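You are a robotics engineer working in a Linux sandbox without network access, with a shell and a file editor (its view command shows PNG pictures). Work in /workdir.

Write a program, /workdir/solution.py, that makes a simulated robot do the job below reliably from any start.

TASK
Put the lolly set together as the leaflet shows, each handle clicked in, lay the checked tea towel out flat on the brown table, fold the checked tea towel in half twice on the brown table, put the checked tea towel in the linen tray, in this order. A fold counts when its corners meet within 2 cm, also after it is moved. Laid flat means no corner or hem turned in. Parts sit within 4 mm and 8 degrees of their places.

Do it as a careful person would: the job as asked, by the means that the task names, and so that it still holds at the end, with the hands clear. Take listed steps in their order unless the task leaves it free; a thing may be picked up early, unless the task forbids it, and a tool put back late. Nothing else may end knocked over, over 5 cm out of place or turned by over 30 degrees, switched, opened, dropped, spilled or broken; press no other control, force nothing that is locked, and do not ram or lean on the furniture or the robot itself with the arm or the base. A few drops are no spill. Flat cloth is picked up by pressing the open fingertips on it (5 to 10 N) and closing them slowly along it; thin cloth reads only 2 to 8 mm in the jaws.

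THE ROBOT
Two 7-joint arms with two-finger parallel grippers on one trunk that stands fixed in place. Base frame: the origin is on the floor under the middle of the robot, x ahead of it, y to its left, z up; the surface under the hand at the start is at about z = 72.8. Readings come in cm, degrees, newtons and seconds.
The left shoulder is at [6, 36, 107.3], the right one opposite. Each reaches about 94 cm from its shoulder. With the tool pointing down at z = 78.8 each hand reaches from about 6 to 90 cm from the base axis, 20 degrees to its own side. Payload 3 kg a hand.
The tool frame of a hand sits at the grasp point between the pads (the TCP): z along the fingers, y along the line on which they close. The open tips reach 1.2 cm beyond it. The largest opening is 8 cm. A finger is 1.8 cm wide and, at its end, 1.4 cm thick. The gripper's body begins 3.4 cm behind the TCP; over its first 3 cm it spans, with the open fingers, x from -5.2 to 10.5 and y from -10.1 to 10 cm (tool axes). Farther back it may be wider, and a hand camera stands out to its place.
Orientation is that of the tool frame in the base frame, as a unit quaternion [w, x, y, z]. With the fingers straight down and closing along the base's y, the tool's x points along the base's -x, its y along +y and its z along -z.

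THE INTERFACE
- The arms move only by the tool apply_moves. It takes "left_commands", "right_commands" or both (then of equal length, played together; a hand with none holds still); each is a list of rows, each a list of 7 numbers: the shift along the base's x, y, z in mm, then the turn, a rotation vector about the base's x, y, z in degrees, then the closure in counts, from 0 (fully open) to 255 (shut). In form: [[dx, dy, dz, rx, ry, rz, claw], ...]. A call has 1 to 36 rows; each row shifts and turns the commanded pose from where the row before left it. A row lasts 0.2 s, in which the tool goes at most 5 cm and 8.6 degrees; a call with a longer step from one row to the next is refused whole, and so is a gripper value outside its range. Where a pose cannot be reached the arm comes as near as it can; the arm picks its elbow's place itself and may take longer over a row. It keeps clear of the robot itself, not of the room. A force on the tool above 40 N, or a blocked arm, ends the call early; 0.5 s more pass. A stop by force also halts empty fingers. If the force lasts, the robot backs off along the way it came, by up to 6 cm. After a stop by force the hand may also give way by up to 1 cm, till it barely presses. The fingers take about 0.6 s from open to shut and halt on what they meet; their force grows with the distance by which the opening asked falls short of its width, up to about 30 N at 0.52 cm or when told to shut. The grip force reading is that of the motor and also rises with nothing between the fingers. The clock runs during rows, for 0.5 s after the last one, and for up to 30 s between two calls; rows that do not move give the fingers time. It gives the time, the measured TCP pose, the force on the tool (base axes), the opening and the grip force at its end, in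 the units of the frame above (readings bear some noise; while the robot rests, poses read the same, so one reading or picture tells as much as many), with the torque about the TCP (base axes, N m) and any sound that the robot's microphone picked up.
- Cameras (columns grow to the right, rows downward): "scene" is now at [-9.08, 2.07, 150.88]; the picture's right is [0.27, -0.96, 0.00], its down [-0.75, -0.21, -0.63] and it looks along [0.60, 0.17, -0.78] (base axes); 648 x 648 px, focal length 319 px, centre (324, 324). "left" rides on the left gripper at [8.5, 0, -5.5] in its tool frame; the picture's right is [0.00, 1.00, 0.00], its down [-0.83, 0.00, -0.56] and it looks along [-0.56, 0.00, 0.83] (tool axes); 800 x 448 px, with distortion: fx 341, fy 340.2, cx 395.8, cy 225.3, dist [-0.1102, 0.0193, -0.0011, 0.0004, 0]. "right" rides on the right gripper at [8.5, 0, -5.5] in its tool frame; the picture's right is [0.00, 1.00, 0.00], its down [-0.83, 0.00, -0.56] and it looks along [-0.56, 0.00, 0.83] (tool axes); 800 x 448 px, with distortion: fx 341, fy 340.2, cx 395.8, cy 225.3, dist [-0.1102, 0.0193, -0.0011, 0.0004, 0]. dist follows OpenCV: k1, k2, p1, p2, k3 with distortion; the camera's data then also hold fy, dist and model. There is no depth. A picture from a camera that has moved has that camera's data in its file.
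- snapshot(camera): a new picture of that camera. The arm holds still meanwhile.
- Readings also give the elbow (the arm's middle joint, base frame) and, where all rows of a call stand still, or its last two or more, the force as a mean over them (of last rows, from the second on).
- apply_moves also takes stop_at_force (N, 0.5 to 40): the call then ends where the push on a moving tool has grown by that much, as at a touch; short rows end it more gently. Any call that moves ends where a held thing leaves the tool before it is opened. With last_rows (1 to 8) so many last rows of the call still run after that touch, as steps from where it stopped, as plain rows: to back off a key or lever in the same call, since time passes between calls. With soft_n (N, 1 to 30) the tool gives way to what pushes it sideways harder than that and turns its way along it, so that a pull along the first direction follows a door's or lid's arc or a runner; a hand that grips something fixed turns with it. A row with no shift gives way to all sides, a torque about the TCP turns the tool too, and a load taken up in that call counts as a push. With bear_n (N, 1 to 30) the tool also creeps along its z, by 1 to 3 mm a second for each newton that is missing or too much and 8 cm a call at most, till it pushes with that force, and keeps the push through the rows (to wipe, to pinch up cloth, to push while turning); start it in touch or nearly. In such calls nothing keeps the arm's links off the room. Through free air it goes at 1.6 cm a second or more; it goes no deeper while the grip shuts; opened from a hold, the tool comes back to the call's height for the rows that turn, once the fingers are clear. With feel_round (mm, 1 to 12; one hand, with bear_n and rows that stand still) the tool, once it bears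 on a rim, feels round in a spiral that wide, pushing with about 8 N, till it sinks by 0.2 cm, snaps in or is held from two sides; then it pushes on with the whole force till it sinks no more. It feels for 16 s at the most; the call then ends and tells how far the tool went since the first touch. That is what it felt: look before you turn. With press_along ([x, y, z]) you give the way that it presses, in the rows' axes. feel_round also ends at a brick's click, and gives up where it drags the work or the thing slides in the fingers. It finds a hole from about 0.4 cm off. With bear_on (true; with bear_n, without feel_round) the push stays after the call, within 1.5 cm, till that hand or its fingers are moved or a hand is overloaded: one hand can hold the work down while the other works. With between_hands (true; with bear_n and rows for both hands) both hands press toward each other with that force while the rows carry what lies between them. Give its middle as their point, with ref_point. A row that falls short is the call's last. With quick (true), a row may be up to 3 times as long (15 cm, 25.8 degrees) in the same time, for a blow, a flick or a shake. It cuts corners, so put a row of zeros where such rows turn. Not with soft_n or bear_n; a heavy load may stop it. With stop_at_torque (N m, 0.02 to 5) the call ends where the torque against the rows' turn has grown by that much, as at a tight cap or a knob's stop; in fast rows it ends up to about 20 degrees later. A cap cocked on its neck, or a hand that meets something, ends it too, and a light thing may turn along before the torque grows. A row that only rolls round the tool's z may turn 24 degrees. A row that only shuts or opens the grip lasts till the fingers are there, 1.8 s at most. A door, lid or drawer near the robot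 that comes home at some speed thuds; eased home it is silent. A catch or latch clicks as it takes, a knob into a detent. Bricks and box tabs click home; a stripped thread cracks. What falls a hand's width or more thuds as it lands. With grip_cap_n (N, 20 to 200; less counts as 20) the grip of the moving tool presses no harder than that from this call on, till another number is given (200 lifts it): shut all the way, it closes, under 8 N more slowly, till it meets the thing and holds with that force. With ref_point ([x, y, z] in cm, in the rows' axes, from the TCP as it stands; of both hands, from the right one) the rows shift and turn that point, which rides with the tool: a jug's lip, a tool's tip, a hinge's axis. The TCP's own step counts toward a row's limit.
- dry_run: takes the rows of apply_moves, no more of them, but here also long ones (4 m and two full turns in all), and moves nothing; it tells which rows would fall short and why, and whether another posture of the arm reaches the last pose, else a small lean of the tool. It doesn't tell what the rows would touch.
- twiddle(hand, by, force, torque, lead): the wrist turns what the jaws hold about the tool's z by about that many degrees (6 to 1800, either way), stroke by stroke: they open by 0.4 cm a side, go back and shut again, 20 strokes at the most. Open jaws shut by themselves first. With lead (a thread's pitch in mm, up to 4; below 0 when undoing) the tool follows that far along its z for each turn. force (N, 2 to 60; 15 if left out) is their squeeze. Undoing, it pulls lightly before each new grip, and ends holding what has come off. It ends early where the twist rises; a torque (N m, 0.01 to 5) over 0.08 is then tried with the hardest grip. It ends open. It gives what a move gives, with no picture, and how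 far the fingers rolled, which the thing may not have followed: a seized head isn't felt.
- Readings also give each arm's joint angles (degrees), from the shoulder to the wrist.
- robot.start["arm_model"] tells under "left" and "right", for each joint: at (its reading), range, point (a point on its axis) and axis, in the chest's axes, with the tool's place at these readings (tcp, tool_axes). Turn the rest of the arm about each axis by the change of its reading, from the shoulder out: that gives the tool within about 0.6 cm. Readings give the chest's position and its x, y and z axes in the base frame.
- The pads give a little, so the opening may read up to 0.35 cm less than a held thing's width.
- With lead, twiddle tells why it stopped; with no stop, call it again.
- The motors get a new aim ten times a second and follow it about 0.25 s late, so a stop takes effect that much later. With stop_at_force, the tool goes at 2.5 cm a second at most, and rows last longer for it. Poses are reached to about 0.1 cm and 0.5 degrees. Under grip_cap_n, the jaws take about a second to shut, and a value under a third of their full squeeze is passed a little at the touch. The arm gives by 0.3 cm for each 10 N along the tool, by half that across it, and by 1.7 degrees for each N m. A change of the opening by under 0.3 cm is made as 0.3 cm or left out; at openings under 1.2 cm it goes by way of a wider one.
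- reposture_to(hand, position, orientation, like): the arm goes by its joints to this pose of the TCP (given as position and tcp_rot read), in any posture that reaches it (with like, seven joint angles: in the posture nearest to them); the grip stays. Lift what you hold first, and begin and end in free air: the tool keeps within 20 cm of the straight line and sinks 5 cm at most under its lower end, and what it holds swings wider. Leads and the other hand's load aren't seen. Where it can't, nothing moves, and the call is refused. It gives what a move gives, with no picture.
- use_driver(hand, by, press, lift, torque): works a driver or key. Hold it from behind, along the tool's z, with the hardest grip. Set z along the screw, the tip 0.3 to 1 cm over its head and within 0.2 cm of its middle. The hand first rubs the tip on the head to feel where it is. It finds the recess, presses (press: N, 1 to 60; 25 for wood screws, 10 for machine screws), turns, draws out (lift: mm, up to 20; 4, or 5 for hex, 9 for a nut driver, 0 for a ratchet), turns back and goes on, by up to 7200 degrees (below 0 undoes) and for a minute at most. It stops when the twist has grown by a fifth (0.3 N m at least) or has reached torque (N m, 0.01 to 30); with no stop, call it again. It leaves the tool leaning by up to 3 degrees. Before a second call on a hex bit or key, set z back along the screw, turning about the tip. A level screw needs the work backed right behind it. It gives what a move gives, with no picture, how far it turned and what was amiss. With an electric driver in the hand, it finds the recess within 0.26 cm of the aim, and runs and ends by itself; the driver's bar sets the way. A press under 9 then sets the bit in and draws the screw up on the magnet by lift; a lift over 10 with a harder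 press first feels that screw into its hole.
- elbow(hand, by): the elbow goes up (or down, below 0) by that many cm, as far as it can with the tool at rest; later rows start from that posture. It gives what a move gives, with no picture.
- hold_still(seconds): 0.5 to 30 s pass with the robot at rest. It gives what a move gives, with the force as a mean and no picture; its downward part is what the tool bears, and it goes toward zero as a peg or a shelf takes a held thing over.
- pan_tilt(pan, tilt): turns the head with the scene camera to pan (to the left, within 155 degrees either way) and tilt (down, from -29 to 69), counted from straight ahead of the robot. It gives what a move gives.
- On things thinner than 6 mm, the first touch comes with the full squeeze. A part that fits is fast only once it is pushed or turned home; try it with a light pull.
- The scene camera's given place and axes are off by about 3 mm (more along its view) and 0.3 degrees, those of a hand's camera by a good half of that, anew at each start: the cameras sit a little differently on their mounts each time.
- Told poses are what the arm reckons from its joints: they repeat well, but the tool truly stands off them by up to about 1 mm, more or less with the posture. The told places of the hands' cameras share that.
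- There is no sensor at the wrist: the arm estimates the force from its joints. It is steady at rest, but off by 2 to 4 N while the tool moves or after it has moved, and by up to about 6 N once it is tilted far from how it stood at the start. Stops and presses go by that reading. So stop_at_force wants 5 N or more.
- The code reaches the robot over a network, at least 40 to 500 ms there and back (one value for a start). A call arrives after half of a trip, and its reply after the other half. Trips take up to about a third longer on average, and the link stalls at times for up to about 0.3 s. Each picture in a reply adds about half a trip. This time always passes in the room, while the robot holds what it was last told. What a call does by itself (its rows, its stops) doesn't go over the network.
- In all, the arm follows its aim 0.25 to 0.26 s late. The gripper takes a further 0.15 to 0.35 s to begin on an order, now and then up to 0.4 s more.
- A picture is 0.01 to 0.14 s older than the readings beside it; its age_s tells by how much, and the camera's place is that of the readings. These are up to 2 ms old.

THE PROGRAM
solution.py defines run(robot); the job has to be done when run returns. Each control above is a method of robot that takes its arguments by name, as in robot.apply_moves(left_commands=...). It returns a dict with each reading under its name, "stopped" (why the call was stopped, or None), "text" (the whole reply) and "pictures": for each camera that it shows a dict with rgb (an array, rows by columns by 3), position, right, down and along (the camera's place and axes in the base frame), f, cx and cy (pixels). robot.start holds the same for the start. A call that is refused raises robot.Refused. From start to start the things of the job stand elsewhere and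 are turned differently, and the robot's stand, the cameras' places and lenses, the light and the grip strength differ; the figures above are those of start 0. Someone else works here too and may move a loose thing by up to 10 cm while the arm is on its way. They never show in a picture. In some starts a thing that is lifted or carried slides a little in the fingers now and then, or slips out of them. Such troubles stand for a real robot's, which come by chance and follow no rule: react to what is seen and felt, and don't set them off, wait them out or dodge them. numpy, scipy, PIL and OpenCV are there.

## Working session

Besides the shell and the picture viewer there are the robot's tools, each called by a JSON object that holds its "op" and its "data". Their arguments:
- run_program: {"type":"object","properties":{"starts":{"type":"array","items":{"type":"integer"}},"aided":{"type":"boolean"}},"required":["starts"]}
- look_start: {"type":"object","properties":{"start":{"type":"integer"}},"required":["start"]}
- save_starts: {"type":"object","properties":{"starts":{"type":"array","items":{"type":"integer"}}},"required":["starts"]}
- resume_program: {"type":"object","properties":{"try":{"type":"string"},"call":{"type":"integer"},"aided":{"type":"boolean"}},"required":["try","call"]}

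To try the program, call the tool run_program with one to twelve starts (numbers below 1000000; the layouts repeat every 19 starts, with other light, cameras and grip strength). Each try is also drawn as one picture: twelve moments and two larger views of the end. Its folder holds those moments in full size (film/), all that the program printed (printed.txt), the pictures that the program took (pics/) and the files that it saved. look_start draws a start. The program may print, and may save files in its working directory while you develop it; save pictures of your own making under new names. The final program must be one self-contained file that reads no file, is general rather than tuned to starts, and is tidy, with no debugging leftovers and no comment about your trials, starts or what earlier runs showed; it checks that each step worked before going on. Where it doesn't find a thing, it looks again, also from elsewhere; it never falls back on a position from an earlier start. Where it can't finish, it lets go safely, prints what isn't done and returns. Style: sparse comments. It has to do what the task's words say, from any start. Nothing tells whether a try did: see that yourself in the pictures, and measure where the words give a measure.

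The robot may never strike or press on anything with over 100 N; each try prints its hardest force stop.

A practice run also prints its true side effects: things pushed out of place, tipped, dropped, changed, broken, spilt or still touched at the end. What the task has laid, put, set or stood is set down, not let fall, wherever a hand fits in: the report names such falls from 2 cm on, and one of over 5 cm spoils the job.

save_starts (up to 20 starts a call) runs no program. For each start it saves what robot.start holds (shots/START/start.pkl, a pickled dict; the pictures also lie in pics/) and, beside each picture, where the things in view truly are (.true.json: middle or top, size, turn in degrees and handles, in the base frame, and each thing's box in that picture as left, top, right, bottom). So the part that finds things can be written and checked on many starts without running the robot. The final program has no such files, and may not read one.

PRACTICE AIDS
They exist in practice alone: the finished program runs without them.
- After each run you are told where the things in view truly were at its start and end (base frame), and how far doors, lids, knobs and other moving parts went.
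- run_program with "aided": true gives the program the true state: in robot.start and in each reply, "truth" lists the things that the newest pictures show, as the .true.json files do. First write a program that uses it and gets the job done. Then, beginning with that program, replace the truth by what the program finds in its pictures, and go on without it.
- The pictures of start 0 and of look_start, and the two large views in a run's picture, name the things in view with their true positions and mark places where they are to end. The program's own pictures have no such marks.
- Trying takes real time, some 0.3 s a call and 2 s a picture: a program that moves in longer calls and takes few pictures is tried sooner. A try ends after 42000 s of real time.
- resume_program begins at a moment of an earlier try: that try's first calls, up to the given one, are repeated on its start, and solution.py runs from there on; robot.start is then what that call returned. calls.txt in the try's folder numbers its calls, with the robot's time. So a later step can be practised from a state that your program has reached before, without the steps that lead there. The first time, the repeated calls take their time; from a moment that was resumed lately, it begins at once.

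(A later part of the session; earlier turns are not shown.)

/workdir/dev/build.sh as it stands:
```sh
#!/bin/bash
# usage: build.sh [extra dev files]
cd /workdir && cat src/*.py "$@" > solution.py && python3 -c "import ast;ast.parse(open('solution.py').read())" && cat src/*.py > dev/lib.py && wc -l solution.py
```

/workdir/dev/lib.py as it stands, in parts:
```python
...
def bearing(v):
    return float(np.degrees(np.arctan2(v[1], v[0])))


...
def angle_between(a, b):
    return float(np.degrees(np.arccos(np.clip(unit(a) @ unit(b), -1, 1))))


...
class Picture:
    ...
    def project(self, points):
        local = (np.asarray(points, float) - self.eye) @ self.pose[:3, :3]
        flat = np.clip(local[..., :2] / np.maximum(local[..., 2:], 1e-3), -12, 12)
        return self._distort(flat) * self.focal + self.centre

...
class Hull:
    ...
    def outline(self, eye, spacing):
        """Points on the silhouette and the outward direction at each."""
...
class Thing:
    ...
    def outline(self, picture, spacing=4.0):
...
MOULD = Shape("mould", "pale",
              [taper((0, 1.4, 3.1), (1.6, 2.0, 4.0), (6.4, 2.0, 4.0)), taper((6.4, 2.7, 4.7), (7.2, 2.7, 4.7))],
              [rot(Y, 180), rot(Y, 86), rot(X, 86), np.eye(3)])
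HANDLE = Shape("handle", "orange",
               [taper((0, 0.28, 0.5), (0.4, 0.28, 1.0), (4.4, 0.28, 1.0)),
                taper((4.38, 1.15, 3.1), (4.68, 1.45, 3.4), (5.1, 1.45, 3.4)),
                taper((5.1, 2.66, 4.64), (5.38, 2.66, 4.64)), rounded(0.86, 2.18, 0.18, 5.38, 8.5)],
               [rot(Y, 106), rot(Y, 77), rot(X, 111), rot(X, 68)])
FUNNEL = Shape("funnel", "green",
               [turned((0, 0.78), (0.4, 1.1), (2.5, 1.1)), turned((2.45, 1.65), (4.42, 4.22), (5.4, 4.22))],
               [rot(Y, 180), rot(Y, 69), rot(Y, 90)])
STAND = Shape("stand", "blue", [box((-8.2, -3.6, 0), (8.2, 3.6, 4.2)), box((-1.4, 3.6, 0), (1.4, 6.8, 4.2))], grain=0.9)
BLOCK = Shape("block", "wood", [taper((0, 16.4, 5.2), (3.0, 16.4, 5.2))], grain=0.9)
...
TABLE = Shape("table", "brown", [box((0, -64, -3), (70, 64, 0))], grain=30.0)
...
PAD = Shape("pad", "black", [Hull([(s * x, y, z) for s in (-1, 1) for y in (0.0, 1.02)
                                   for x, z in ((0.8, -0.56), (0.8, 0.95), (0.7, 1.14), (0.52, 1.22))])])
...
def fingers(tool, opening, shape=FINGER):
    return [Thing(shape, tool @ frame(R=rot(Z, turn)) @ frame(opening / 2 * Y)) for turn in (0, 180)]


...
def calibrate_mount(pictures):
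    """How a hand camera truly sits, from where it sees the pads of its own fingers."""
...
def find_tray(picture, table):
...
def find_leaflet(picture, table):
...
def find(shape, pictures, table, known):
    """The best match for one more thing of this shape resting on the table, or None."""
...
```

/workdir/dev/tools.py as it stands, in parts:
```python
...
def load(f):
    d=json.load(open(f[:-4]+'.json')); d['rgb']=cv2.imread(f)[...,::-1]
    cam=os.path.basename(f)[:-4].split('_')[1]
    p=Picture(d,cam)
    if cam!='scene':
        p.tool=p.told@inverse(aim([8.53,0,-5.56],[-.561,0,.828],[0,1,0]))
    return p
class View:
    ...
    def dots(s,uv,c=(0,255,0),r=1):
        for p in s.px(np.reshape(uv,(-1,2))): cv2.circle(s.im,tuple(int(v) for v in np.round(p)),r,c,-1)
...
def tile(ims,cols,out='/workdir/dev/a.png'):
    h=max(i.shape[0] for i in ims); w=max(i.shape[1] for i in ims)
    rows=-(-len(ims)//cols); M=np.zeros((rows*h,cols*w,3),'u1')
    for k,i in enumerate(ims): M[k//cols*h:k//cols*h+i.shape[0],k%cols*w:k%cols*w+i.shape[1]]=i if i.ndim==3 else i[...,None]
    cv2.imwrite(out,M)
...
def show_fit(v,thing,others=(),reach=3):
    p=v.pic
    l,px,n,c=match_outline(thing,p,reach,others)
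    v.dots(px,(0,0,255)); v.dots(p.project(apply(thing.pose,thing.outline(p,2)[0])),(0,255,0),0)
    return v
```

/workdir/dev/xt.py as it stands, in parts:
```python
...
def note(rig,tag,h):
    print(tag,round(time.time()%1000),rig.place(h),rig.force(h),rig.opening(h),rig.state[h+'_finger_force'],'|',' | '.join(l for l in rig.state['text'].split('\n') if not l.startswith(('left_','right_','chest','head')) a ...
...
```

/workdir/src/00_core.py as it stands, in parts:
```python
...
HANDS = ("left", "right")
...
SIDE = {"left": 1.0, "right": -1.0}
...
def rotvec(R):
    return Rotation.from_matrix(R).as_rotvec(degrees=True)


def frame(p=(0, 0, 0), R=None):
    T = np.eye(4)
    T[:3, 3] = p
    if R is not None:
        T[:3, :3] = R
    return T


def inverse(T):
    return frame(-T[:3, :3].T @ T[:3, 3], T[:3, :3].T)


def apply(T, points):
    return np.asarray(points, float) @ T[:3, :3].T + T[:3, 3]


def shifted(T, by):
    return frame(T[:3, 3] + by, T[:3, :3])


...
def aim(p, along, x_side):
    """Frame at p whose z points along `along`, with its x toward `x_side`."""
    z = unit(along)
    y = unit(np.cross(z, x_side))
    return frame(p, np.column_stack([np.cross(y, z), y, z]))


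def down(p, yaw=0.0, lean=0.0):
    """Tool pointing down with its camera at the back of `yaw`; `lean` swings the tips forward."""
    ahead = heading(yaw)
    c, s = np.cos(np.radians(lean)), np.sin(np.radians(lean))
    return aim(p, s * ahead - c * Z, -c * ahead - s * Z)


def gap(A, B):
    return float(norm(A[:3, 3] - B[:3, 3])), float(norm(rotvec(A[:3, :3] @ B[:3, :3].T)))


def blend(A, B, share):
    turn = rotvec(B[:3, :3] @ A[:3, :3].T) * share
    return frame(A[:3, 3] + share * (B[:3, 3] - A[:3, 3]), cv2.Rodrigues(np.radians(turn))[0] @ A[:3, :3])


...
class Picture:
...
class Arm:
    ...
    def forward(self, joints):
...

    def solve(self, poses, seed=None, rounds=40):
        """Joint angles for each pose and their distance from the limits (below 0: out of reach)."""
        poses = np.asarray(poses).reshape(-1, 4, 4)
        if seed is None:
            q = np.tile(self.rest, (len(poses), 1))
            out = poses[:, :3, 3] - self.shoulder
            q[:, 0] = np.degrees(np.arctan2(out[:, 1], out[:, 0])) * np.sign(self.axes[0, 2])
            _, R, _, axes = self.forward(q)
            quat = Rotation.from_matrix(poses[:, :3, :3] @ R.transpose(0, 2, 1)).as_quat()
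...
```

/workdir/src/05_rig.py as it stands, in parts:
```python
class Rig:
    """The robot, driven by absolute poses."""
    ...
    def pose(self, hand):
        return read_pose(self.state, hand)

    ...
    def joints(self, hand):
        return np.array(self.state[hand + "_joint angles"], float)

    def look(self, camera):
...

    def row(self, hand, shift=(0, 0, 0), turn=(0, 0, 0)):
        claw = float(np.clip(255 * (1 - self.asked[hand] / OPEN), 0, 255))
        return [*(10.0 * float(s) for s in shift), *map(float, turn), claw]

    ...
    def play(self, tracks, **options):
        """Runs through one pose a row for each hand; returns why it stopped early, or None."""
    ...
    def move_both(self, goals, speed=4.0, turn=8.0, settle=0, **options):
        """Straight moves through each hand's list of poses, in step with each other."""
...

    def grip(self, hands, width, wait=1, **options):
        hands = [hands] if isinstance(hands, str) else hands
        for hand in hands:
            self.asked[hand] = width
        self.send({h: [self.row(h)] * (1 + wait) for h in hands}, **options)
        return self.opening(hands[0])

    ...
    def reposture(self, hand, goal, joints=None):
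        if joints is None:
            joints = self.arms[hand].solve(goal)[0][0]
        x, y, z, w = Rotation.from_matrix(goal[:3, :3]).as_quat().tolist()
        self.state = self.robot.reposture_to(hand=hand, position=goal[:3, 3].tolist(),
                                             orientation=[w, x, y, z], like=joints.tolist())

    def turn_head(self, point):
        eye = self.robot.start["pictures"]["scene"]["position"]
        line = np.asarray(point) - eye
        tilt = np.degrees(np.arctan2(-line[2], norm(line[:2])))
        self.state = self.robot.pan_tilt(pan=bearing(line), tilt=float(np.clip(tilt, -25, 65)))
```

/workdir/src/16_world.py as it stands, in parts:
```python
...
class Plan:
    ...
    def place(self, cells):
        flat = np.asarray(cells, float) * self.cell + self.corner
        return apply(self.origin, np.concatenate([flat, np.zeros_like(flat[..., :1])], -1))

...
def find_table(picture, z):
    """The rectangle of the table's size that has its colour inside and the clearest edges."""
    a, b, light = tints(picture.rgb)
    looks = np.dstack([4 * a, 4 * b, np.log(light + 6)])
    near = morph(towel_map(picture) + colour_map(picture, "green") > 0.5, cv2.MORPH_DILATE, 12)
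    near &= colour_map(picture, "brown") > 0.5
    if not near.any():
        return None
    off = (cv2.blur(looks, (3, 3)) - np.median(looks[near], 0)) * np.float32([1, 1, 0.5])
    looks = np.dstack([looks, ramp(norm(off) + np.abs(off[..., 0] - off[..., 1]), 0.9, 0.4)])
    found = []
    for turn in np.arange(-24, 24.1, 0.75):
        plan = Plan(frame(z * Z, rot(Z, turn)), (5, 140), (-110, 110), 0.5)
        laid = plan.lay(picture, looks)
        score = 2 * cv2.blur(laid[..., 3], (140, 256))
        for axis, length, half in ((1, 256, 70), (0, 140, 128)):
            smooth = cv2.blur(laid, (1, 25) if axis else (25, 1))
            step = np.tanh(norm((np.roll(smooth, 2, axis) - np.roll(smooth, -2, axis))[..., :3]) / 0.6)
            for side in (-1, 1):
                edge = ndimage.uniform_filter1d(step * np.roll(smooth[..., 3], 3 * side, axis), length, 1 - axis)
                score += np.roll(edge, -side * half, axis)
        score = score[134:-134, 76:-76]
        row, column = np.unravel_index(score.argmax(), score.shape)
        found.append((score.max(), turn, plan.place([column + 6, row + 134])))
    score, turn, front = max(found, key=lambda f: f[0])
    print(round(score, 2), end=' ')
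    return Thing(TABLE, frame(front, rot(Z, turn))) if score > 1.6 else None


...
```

View /workdir/dev/a.png

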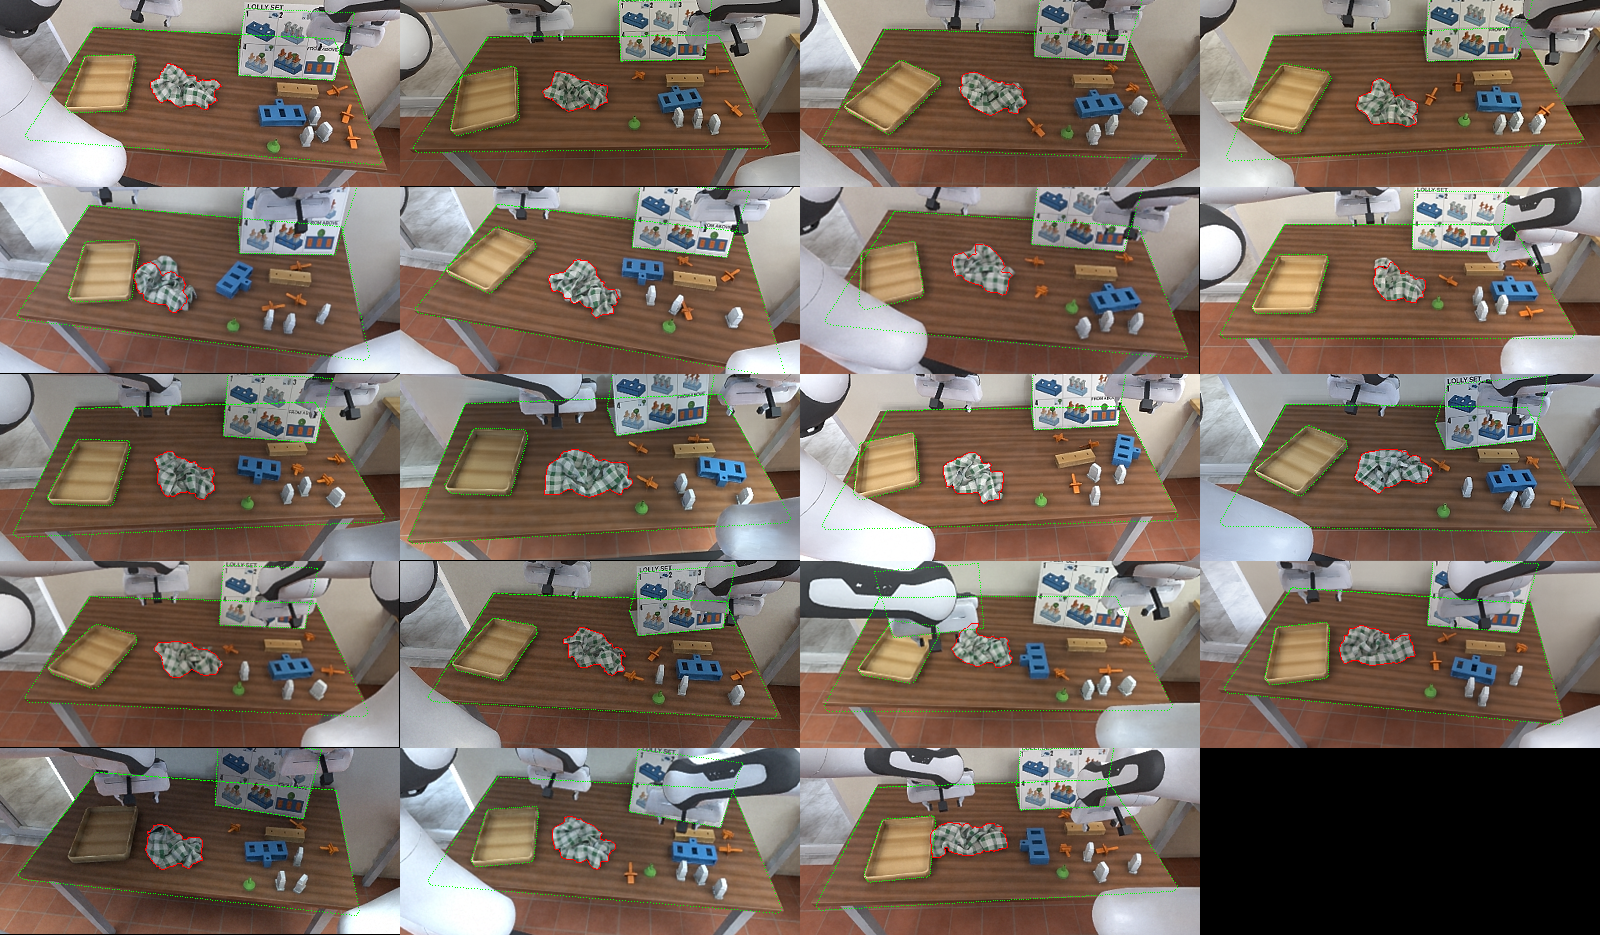

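```bash
cd /workdir && python3 - <<'E'
s=open('src/16_world.py').read()
s=s.replace("    print(round(score, 2), end=' ')\n","").replace("plan.place([column + 6, row + 134])","plan.place([column + 7.5, row + 134])")
open('src/16_world.py','w').write(s)
s=open('src/05_rig.py').read()
s=s.replace('''    def grip(self''','''    def swing(self, goals, speed=4.6):
        """Moves by the joints, which takes the wrists the right way round and keeps the elbows easy."""
        ends = {h: self.arms[h].solve(goal)[0][0] for h, goal in goals.items()}
        shares = np.linspace(0, 1, 121)
        paths = {h: self.arms[h].path(self.joints(h), ends[h], self.pose(h), goals[h], shares) for h in goals}
        steps = np.array([[gap(a, b) for a, b in zip(path, path[1:])] for path in paths.values()])
        rows = np.concatenate([[0], np.cumsum((steps / [speed, 8.2]).max((0, 2)))])
        shares = np.interp(np.linspace(0, rows[-1], int(rows[-1]) + 2), rows, shares)
        stopped = self.play({h: self.arms[h].path(self.joints(h), ends[h], self.pose(h), goals[h], shares)[1:]
                             for h in goals})
        for hand, goal in goals.items():
            if not stopped and (np.abs(self.joints(hand) - ends[hand]).max() > 25 or gap(self.pose(hand), goal)[0] > 0.5):
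                self.reposture(hand, goal, ends[hand])
        return stopped

    def grip(self''')
s=s.replace('''    def row(self''','''    def viewing(self, hand, eye, target, right):
        """The tool pose at which a hand's camera looks from `eye` at `target`."""
        mount = inverse(self.arms[hand].tool) @ Picture(self.robot.start["pictures"][hand], hand).told
        return aim(eye, np.asarray(target) - eye, right) @ inverse(mount)

    def row(self''')
open('src/05_rig.py','w').write(s)
s=open('src/00_core.py').read()
s=s.replace('''    def solve(self''','''    def path(self, first, last, start, goal, shares):
        """Poses from `start` to `goal` while the joints turn evenly from `first` to `last`."""
        poses = [frame(p, R) for p, R in zip(*self.forward(first + shares[:, None] * (last - first))[:2])]
        errors = inverse(poses[0]) @ start, inverse(poses[-1]) @ goal
        return [pose @ blend(*errors, share) for pose, share in zip(poses, shares)]

    def solve(self''')
open('src/00_core.py','w').write(s)
E
cat > dev/x3.py <<'E'
import pickle
def run(robot):
    rig=Rig(robot); out={}
    t0=time.time()
    rig.move_both({h:shifted(rig.pose(h),[-4,0,8]) for h in HANDS})
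    rig.asked={h:5 for h in HANDS}
    rig.swing({h:down([42,SIDE[h]*52,122],0,20) for h in HANDS}); note(rig,'park','left')
    cal={h:[rig.look(h)] for h in HANDS}
    rig.grip(HANDS,1.5)
    for h in HANDS:
        cal[h].append(rig.look(h)); m,share=calibrate_mount(cal[h]); print(h,m[:3,3],rotvec(m[:3,:3]),share); rig.mounts[h]=m
    rig.asked={h:8 for h in HANDS}
    rig.turn_head([70,0,73])
    p=rig.look('scene'); out['scene']=p
    tb=find_table(p,72.8); T=tb.pose
    out['views']=[]
    for e,t in (((14,-52,42),(27,-40,0)),((8,-30,42),(27,-30,0)),((14,-8,42),(27,-22,0))):
        g=rig.viewing('right',apply(T,e),apply(T,t),-T[:3,1])
        print(g[:3,3],rig.arms['right'].solve(g))
        rig.swing({'right':g}); note(rig,'view','right'); print(rig.joints('right'),rig.state['clock'])
        out['views'].append(rig.look('right'))
    out['cal']=cal; out['table']=T; out['mounts']=rig.mounts
    for p in [out['scene']]+out['views']+cal['left']+cal['right']: p.cache={}
    d=lambda p:p.__dict__
    pickle.dump(dict(scene=d(out['scene']),views=[d(p) for p in out['views']],cal={h:[d(p) for p in cal[h]] for h in HANDS},table=T,mounts=rig.mounts),open('survey.pkl','wb'))
    print(time.time()-t0)
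E
dev/build.sh dev/xt.py dev/x3.py
```

```text
899 solution.py
```

{"op": "run_program", "data": {"starts": [0,1,2,3,4,5,6,7,8,9], "aided": true}}

```text
start 0: the program ran to its end; ended at 30 s after 18 calls; force stops 0; side effects: none; picture: runs/012_start0/film.png
truly, at the start (base frame, cm): 
truly, at the end (base frame, cm): 
park 684 [ 41.99  51.98 121.94] [-0.8 -0.3  1. ] 5.0 0.1 | clock: 5.1
left [0.04 0.04 0.13] [ 0.    0.01 -0.06] 0.7089201877934272
right [0.18 0.14 0.07] [ 0.   -0.   -0.04] 0.7037037037037037
[ 56.8  -28.52 104.97] (array([[  73.65,  -25.99,  -69.45,  158.1 ,   -3.11,  -17.07, -190.23]]), array([15.9]))
view 699 [ 56.78 -28.47 104.99] [ 1.3 -0.5  4. ] 7.99 0.1 | clock: 17.6
[  72.7  -24.8  -70.9  157.8  -12.1  -17.1 -182.6] 17.6
[ 48.45 -10.27 104.62] (array([[ -43.49,  -41.82,   70.95,  160.53,  -28.54,  -26.21, -115.33]]), array([6.79]))
view 703 [ 48.42 -10.26 104.66] [-1.5  0.4  2.2] 7.99 0.1 | clock: 22.9
[ -43.1  -41.2   71.1  160.8  -26.4  -26.1 -117.4] 22.9
[ 49.22   9.41 105.09] (array([[ 55.58,   8.16,  -0.8 , 120.36, -72.77,  48.01, -88.47]]), array([53.64]))
view 708 [ 49.27   9.35 105.08] [-1.1 -0.9  2.9] 7.99 0.0 | clock: 30.4
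[ 53.7   8.1   1.1 120.3 -72.8  48.2 -88.6] 30.4
27.023741722106934

start 1: the program crashed; ended at 20 s after 14 calls; force stops 0; side effects: none; picture: runs/012_start1/film.png
truly, at the start (base frame, cm): 
truly, at the end (base frame, cm): 
park 684 [ 41.95  51.97 122.08] [ 1.  -1.3  0.7] 5.0 0.2 | clock: 4.3
left [-0.07 -0.13  0.01] [ 0.01 -0.01 -0.27] 0.7142857142857143
right [0.11 0.04 0.24] [ 0.    0.   -0.01] 0.7050691244239631
[ 47.9  -47.11 105.  ] (array([[  26.62,  -36.33,  -52.18,  171.44,   -8.58,  -13.41, -190.85]]), array([2.56]))
view 698 [ 47.84 -47.12 104.98] [ 1.1 -3.2 -0.1] 7.96 0.1 | clock: 16.8
[  26.   -35.4  -54.1  171.2  -17.   -13.9 -184.7] 16.8
[ 46.37 -27.1  104.64] (array([[ -41.21,  -48.79,   53.25,  174.  ,  -32.17,  -22.84, -113.47]]), array([-2.87]))
Traceback (most recent call last):
  File "solution.py", line 893, in run
    rig.swing({'right':g}); note(rig,'view','right'); print(rig.joints('right'),rig.state['clock'])
    ~~~~~~~~~^^^^^^^^^^^^^
  File "solution.py", line 344, in swing
    self.reposture(hand, goal, ends[hand])
    ~~~~~~~~~~~~~~^^^^^^^^^^^^^^^^^^^^^^^^
  File "solution.py", line 361, in reposture
    self.state = self.robot.reposture_to(hand=hand, position=goal[:3, 3].tolist(),
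                 ~~~~~~~~~~~~~~~~~~~~~~~^^^^^^^^^^^^^^^^^^^^^^^^^^^^^^^^^^^^^^^^^^
Refused: it found no way there; nothing moved

start 2: the program ran to its end; ended at 25 s after 17 calls; force stops 0; side effects: none; picture: runs/012_start2/film.png
truly, at the start (base frame, cm): 
truly, at the end (base frame, cm): 
park 684 [ 42.    52.09 122.05] [ 2.  -1.3 -2.9] 4.99 0.1 | clock: 3.8
left [-0.07 -0.02  0.08] [ 0.    0.   -0.09] 0.7095238095238096
right [ 0.22 -0.   -0.38] [0.   0.02 0.47] 0.5320197044334976
[ 49.77 -46.4  104.98] (array([[  37.57,  -41.41,  -64.24,  166.62,  -13.79,   -6.14, -197.56]]), array([7.38]))
view 699 [ 49.79 -46.4  104.96] [ 2.   1.7 -0.9] 7.95 0.1 | clock: 17.0
[  37.9  -41.6  -65.6  166.4  -17.5   -6.1 -195. ] 17.0
[ 44.88 -26.93 104.62] (array([[ -13.78,  -32.16,   37.46,  174.  ,   10.32,  -28.21, -163.36]]), array([-19.84]))
view 703 [ 44.94 -26.99 104.61] [ 1.7 -0.1 -0.3] 7.95 0.2 | clock: 21.9
[  39.2  -41.1  -34.1  166.5 -122.3   24.3  -68.8] 21.9
[ 49.23  -7.72 105.09] (array([[ 41.64,  -9.78,   1.04, 141.51, -76.23,  45.95, -84.74]]), array([32.49]))
view 705 [ 49.23  -7.8  105.1 ] [ 1.6  1.5 -0.8] 7.95 0.1 | clock: 24.8
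[ 52.8 -10.   -9.7 141.5 -77.4  47.6 -84.3] 24.8
24.29099750518799

start 3: the program ran to its end; ended at 33 s after 18 calls; force stops 0; side effects: none; picture: runs/012_start3/film.png
truly, at the start (base frame, cm): lolly stand middle [63.0, -27.6, 74.4], turned -85.0 degrees; filling funnel middle [51.0, -14.8, 75.0], turned -75.0 degrees; lolly mould middle [49.4, -27.3, 75.9], turned -84.0 degrees; lolly mould middle [51.5, -33.3, 75.9], turned -75.0 degrees; lolly mould middle [51.5, -40.9, 75.9], turned -77.0 degrees; lolly handle middle [61.5, -1.7, 73.9], turned 158.0 degrees; lolly handle middle [60.4, -46.4, 73.9], turned 132.0 degrees; lolly handle middle [71.0, -12.3, 73.9], turned -178.0 degrees; checked tea towel middle [54.2, 15.1, 74.5], its own corners [[47.0, 10.7, 73.2], [54.8, 3.4, 72.3], [64.9, 24.6, 72.3], [46.8, 21.0, 74.9]], 21% lying open; brown table top [71.8, 11.7, 72.3], turned -79.0 degrees; tray top [53.4, 56.0, 72.9], turned -96.0 degrees; drying block middle [75.9, -26.7, 73.8], turned -79.0 degrees
truly, at the end (base frame, cm): lolly stand middle [63.0, -27.6, 74.4], turned -85.0 degrees; filling funnel middle [51.0, -14.8, 75.0], turned -75.0 degrees; lolly mould middle [49.4, -27.3, 75.9], turned -84.0 degrees; lolly mould middle [51.5, -33.3, 75.9], turned -75.0 degrees; lolly mould middle [51.5, -40.9, 75.9], turned -77.0 degrees; lolly handle middle [61.5, -1.7, 73.9], turned 158.0 degrees; lolly handle middle [60.4, -46.4, 73.9], turned 132.0 degrees; lolly handle middle [71.0, -12.3, 73.9], turned -178.0 degrees; checked tea towel middle [54.2, 15.1, 74.5], its own corners [[47.0, 10.7, 73.2], [54.8, 3.4, 72.3], [64.9, 24.6, 72.3], [46.8, 21.0, 74.9]], 21% lying open; brown table top [71.8, 11.7, 72.3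], turned -79.0 degrees; tray top [53.4, 56.0, 72.9], turned -96.0 degrees
park 702 [ 42.14  51.97 122.02] [ 1.3  0.  -2.5] 5.0 0.0 | clock: 4.4
left [ 0.09 -0.15  0.28] [ 0.    0.02 -0.12] 0.7075471698113207
right [-0.12 -0.08 -0.14] [ 0.01 -0.   -0.03] 0.7342995169082126
[ 58.64 -41.09 104.97] (array([[   2.24,  -10.83,   -8.52,  142.9 ,   90.32,   24.17, -209.  ]]), array([-114.97]))
view 715 [ 58.64 -41.11 105.01] [1.6 3.2 0.7] 8.01 0.1 | clock: 19.1
[  67.2  -38.1  -79.   152.7   -6.2   -5.3 -205.2] 19.1
[ 50.52 -22.74 104.62] (array([[  18.09,  -11.47,    6.77,  167.93,   19.88,  -33.  , -187.79]]), array([-6.48]))
view 720 [ 50.54 -22.7  104.62] [ 1.8  1.6 -0.7] 8.01 0.0 | clock: 26.6
[  71.9  -42.4  -61.9  156.2 -128.6   30.7  -76.9] 26.6
[ 51.55  -3.07 105.11] (array([[ 41.43,  -4.08,   0.47, 135.61, -81.72,  38.51, -87.19]]), array([38.39]))
view 725 [ 51.6   -3.06 105.06] [ 0.6  1.3 -1.4] 8.01 0.0 | clock: 32.9
[ 46.2  -3.9  -4.2 135.4 -81.9  38.8 -87.4] 32.9
25.806029081344604

start 4: the program crashed; ended at 17 s after 11 calls; force stops 0; side effects: none; picture: runs/012_start4/film.png
truly, at the start (base frame, cm): 
truly, at the end (base frame, cm): 
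park 684 [ 42.    52.04 122.  ] [-1.   0.4  0. ] 4.99 0.1 | clock: 4.1
left [ 0.    0.   -0.07] [0.   0.   0.28] 0.6298076923076923
right [-0.17  0.13  0.13] [-0.    0.02  0.27] 0.6093023255813953
[ 38.75 -44.74 105.  ] (array([[ -21.22,  -99.  ,  -18.84,  174.  ,    7.89,   31.5 , -195.41]]), array([-84.57]))
Traceback (most recent call last):
  File "solution.py", line 893, in run
    rig.swing({'right':g}); note(rig,'view','right'); print(rig.joints('right'),rig.state['clock'])
    ~~~~~~~~~^^^^^^^^^^^^^
  File "solution.py", line 344, in swing
    self.reposture(hand, goal, ends[hand])
    ~~~~~~~~~~~~~~^^^^^^^^^^^^^^^^^^^^^^^^
  File "solution.py", line 361, in reposture
    self.state = self.robot.reposture_to(hand=hand, position=goal[:3, 3].tolist(),
                 ~~~~~~~~~~~~~~~~~~~~~~~^^^^^^^^^^^^^^^^^^^^^^^^^^^^^^^^^^^^^^^^^^
Refused: it found no way there; nothing moved

start 5: the program ran to its end; ended at 30 s after 18 calls; force stops 0; side effects: none; picture: runs/012_start5/film.png
truly, at the start (base frame, cm): lolly stand middle [60.4, -19.5, 74.7], turned 81.0 degrees; filling funnel middle [35.9, -26.0, 75.3], turned -92.0 degrees; lolly mould middle [47.7, -21.2, 76.2], turned -92.0 degrees; lolly mould middle [43.5, -29.9, 76.2], turned -131.0 degrees; lolly mould middle [38.1, -48.9, 76.2], turned -92.0 degrees; lolly handle middle [42.8, -33.3, 74.2], turned -168.0 degrees; lolly handle middle [67.0, -39.0, 74.2], turned 25.0 degrees; lolly handle middle [59.2, -55.9, 74.2], turned 117.0 degrees; checked tea towel middle [52.1, 3.1, 74.8], its own corners [[42.5, 1.3, 72.7], [48.6, -10.2, 73.3], [64.3, 8.8, 72.7], [51.7, 16.6, 72.9]], 25% lying open; brown table top [66.9, -2.7, 72.6], turned -101.0 degrees; tray top [69.3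, 44.1, 73.2], turned -117.0 degrees; drying block middle [56.3, -39.9, 74.1], turned -101.0 degrees; linen tray middle [69.3, 44.1, 74.4], turned -117.0 degrees; lolly set leaflet middle [83.8, -39.8, 85.9], turned -99.0 degrees
truly, at the end (base frame, cm): lolly stand middle [60.4, -19.5, 74.7], turned 81.0 degrees; filling funnel middle [35.9, -26.0, 75.3], turned -92.0 degrees; lolly mould middle [47.7, -21.2, 76.2], turned -92.0 degrees; lolly mould middle [43.5, -29.9, 76.2], turned -131.0 degrees; lolly mould middle [38.1, -48.9, 76.2], turned -92.0 degrees; lolly handle middle [42.8, -33.3, 74.2], turned -168.0 degrees; lolly handle middle [67.0, -39.0, 74.2], turned 25.0 degrees; lolly handle middle [59.2, -55.9, 74.2], turned 117.0 degrees; checked tea towel middle [52.1, 3.1, 74.8], its own corners [[42.5, 1.3, 72.7], [48.6, -10.2, 73.3], [64.3, 8.8, 72.7], [51.7, 16.6, 72.9]], 25% lying open; brown table top [66.9, -2.7, 72.6], turned -101.0 degrees; tray top [69.3, 44.1, 73.2], turned -117.0 degrees
park 681 [ 42.01  51.94 122.06] [ 1.6 -1.1 -1.9] 5.0 0.1 | clock: 3.6
left [-0.16 -0.05  0.14] [ 0.   -0.01 -0.22] 0.6857142857142857
right [0.06 0.1  0.06] [-0.   -0.01  0.05] 0.6915887850467289
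[ 35.12 -47.32 104.98] (array([[ -32.74,  -99.  ,  -23.81,  174.  ,   12.36,   41.68, -208.36]]), array([-73.81]))
view 695 [ 35.13 -47.32 104.93] [ 2.2 -1.1  1.5] 7.99 0.0 | clock: 20.9
[ -15.7  -37.8  -45.6  168.9 -120.4  -24.8  -99.2] 20.9
[ 34.38 -27.27 104.62] (array([[  35.43,  -99.  ,  -11.86,  174.  ,  -65.07,   55.02, -110.31]]), array([-66.23]))
view 699 [ 34.38 -27.25 104.56] [ 2.5 -1.2  0.4] 7.99 0.0 | clock: 24.6
[ -25.3  -74.5   38.3  172.2 -122.9  -23.6  -22.8] 24.6
[ 42.63  -9.38 105.1 ] (array([[ 51.02, -15.31,   1.37, 146.3 , -65.17,  61.45, -79.05]]), array([27.7]))
view 703 [ 42.63  -9.38 105.1 ] [ 1.2  0.4 -1.1] 7.99 0.0 | clock: 29.9
[ 52.1 -15.2   0.4 146.2 -65.3  61.9 -78.8] 29.9
24.68297004699707

start 6: the program ran to its end; ended at 31 s after 18 calls; force stops 0; side effects: none; picture: runs/012_start6/film.png
truly, at the start (base frame, cm): 
truly, at the end (base frame, cm): 
park 684 [ 41.95  52.03 121.96] [-0.7 -0.1 -0.3] 5.01 0.1 | clock: 5.5
left [-0.07 -0.23 -0.21] [ 0.01 -0.   -0.17] 0.7184466019417476
right [ 0.03 -0.    0.1 ] [ 0.01 -0.    0.04] 0.6915887850467289
[ 54.73 -28.29 105.  ] (array([[  67.22,  -27.16,  -63.79,  161.53,   -5.05,  -17.2 , -188.88]]), array([12.47]))
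view 699 [ 54.7  -28.27 104.94] [ 0.   0.8 -0.9] 7.95 0.1 | clock: 18.6
[  66.7  -26.4  -64.1  161.6   -8.3  -17.7 -185.7] 18.6
[ 46.13 -10.15 104.65] (array([[ -37.02,  -43.01,   67.32,  163.84,  -27.75,  -25.34, -115.65]]), array([7.66]))
view 703 [ 46.12 -10.13 104.66] [-0.7  1.3 -0.2] 7.95 0.0 | clock: 23.8
[ -37.1  -43.2   67.1  163.8  -28.5  -25.6 -115.1] 23.8
[ 46.65   9.55 105.12] (array([[ 57.69,   5.94,  -0.55, 123.08, -72.66,  49.16, -87.27]]), array([50.92]))
view 708 [ 46.68   9.55 105.08] [-0.1 -0.1 -0.1] 7.95 0.1 | clock: 31.2
[ 54.    6.    3.2 123.1 -72.9  49.3 -86.9] 31.2
27.39747405052185

start 7: the program crashed; ended at 20 s after 14 calls; force stops 0; side effects: none; picture: runs/012_start7/film.png
truly, at the start (base frame, cm): 
truly, at the end (base frame, cm): 
park 704 [ 41.99  52.   122.04] [ 0.2 -0.8  0.6] 5.0 0.0 | clock: 7.6
left [-0.13  0.08  0.14] [0.   0.   0.06] 0.7222222222222222
right [-0.1 -0.1 -0.2] [ 0.01 -0.    0.22] 0.748792270531401
[ 45.53 -60.62 104.97] (array([[  26.41,  -47.49,  -73.39,  161.27,  -20.99,    2.09, -201.18]]), array([7.82]))
view 714 [ 45.54 -60.56 104.98] [-1.1  0.2  0.7] 8.0 0.1 | clock: 17.4
[  28.5  -51.4  -79.5  159.   -44.2    4.6 -184. ] 17.4
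[ 44.27 -40.59 104.6 ] (array([[  -7.34,  -31.38,    5.9 ,  174.  ,    9.19,  -30.97, -181.39]]), array([-31.02]))
Traceback (most recent call last):
  File "solution.py", line 893, in run
    rig.swing({'right':g}); note(rig,'view','right'); print(rig.joints('right'),rig.state['clock'])
    ~~~~~~~~~^^^^^^^^^^^^^
  File "solution.py", line 344, in swing
    self.reposture(hand, goal, ends[hand])
    ~~~~~~~~~~~~~~^^^^^^^^^^^^^^^^^^^^^^^^
  File "solution.py", line 361, in reposture
    self.state = self.robot.reposture_to(hand=hand, position=goal[:3, 3].tolist(),
                 ~~~~~~~~~~~~~~~~~~~~~~~^^^^^^^^^^^^^^^^^^^^^^^^^^^^^^^^^^^^^^^^^^
Refused: it found no way there; nothing moved

start 8: the program ran to its end; ended at 26 s after 17 calls; force stops 0; side effects: none; picture: runs/012_start8/film.png
truly, at the start (base frame, cm): 
truly, at the end (base frame, cm): 
park 702 [ 42.03  51.96 122.03] [-0.8  0.8 -0.2] 4.99 0.1 | clock: 4.9
left [ 0.01 -0.22  0.14] [0.01 0.01 0.12] 0.7688679245283019
right [ 0.28 -0.19 -0.05] [ 0.    0.02 -0.01] 0.7033492822966507
[ 46.97 -53.69 104.99] (array([[  30.13,  -49.34,  -70.68,  164.44,  -21.22,    3.15, -201.83]]), array([7.17]))
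view 713 [ 46.99 -53.69 104.99] [ 3.7 -1.4 -2.2] 8.01 0.1 | clock: 18.0
[  30.3  -49.6  -71.3  164.4  -23.3    3.2 -200.5] 18.0
[ 42.58 -34.1  104.64] (array([[  -9.  ,  -45.51,   10.59,  174.  ,  -11.05,  -23.92, -163.77]]), array([-49.58]))
view 717 [ 42.57 -34.09 104.66] [ 3.4  0.6 -0.6] 8.01 0.2 | clock: 22.4
[  26.1  -49.7  -40.2  171.1 -128.1   17.2  -77.1] 22.4
[ 47.44 -15.   105.12] (array([[ 33.77, -20.14,   1.95, 152.07, -79.12,  41.74, -85.55]]), array([21.93]))
view 719 [ 47.55 -15.11 105.09] [ 2.8  0.1 -1.6] 8.01 0.2 | clock: 25.2
[ 43.3 -20.2  -7.1 151.8 -80.6  44.5 -85.8] 25.2
20.911628007888794

start 9: the program ran to its end; ended at 36 s after 19 calls; force stops 0; side effects: none; picture: runs/012_start9/film.png
truly, at the start (base frame, cm): 
truly, at the end (base frame, cm): 
park 702 [ 42.02  51.99 121.96] [-0.2 -1.3 -0.1] 5.01 0.0 | clock: 7.9
left [-0.   -0.23  0.34] [0.01 0.02 0.16] 0.589622641509434
right [-0.08 -0.24  0.09] [0.01 0.01 0.34] 0.6886792452830188
[ 38.48 -54.05 104.99] (array([[   7.32,  -63.57,  -65.25,  174.  ,  -23.72,   17.04, -207.62]]), array([-1.59]))
view 715 [ 38.44 -54.06 105.03] [-1.1 -1.   1.5] 8.01 0.2 | clock: 21.9
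[   9.1  -66.7  -69.5  173.2  -34.9   19.5 -200. ] 21.9
[ 34.1  -34.47 104.64] (array([[   1.28,  -99.  ,   -7.35,  174.  ,  -15.7 ,   34.08, -170.  ]]), array([-69.54]))
view 719 [ 34.12 -34.46 104.71] [-1.  -0.9  0.7] 8.01 0.2 | clock: 28.6
[  -5.7  -61.6   -2.9  174.6 -156.4   -9.8  -28.8] 28.6
[ 38.95 -15.37 105.1 ] (array([[ 44.59, -33.77,   2.23, 163.12, -70.99,  49.98, -86.42]]), array([10.88]))
view 724 [ 38.99 -15.36 105.05] [-1.  -0.2  0. ] 8.01 0.1 | clock: 34.9
[ 43.3 -33.5   3.6 163.  -70.6  49.6 -86.5] 34.9
28.90446662902832
```

```bash
cd /workdir && cat >> dev/tools.py <<'E'
def pic(d):
    p=Picture.__new__(Picture); p.__dict__.update(d); return p
def survey(run):
    d=pickle.load(open(f'/workdir/runs/{run}/survey.pkl','rb'))
    d['scene']=pic(d['scene']); d['views']=[pic(x) for x in d['views']]; d['cal']={h:[pic(x) for x in v] for h,v in d['cal'].items()}; return d
def outl(v,things,c=(0,255,0)):
    for t in things:
        if t is not None: v.dots(v.pic.project(apply(t.pose,t.outline(v.pic,1.5)[0])),c,0)
    return v
E
cd dev && cat > m4.py <<'E'
from tools import *
ims=[]
for r,h in (('012_start2','right'),('012_start9','left'),('012_start4','right')):
    d=survey(r) if r!='012_start4' else survey('012_start0')
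    m,sh=calibrate_mount(d['cal'][h])
    for p in d['cal'][h]:
        v=View(p,(250,300,300,140),2.5)
        for pad in fingers(p.tool,p.opening,PAD): show_fit(v,pad)
        ims.append(v.im)
tile(ims,2)
d=survey('012_start3'); tb=Thing(TABLE,d['table']); pics=[d['scene']]+d['views']
known=[find_tray(d['scene'],tb),find_leaflet(d['scene'],tb)]
for sh in [STAND,BLOCK,FUNNEL]+[MOULD]*4+[HANDLE]*4:
    t0=time.time(); t=find(sh,pics,tb,known)
    print(sh.name,None if t is None else (t.middle,bearing(t.pose[:3,0]),angle_between(t.pose[:3,2],Z)),round(time.time()-t0,1))
    if t: known.append(t)
tile([outl(View(p),known).im for p in pics],2,'/workdir/dev/b.png')
E
python3 m4.py
```

```text
stand (array([ 63.07, -27.62,  74.49]), -85.59338197698321, 0.0) 0.6
block (array([ 76.02, -26.79,  73.88]), 101.04490612204843, 0.0) 0.2
funnel (array([ 51.06, -14.83,  75.27]), 116.30338795676167, 180.0) 0.1
mould (array([ 51.45, -40.9 ,  75.63]), 103.3703971438267, 180.0) 0.5
mould (array([ 49.41, -27.32,  76.06]), 96.32223047433223, 180.0) 0.5
mould (array([ 51.54, -33.29,  76.04]), -75.10829380365999, 180.0) 0.4
mould None 0.4
handle (array([61.7 , -1.77, 74.02]), -22.333639524483896, 106.0) 0.5
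handle (array([ 71.11, -12.4 ,  74.06]), 1.8007266920155471, 106.0) 0.4
handle None 0.2
handle None 0.2
```

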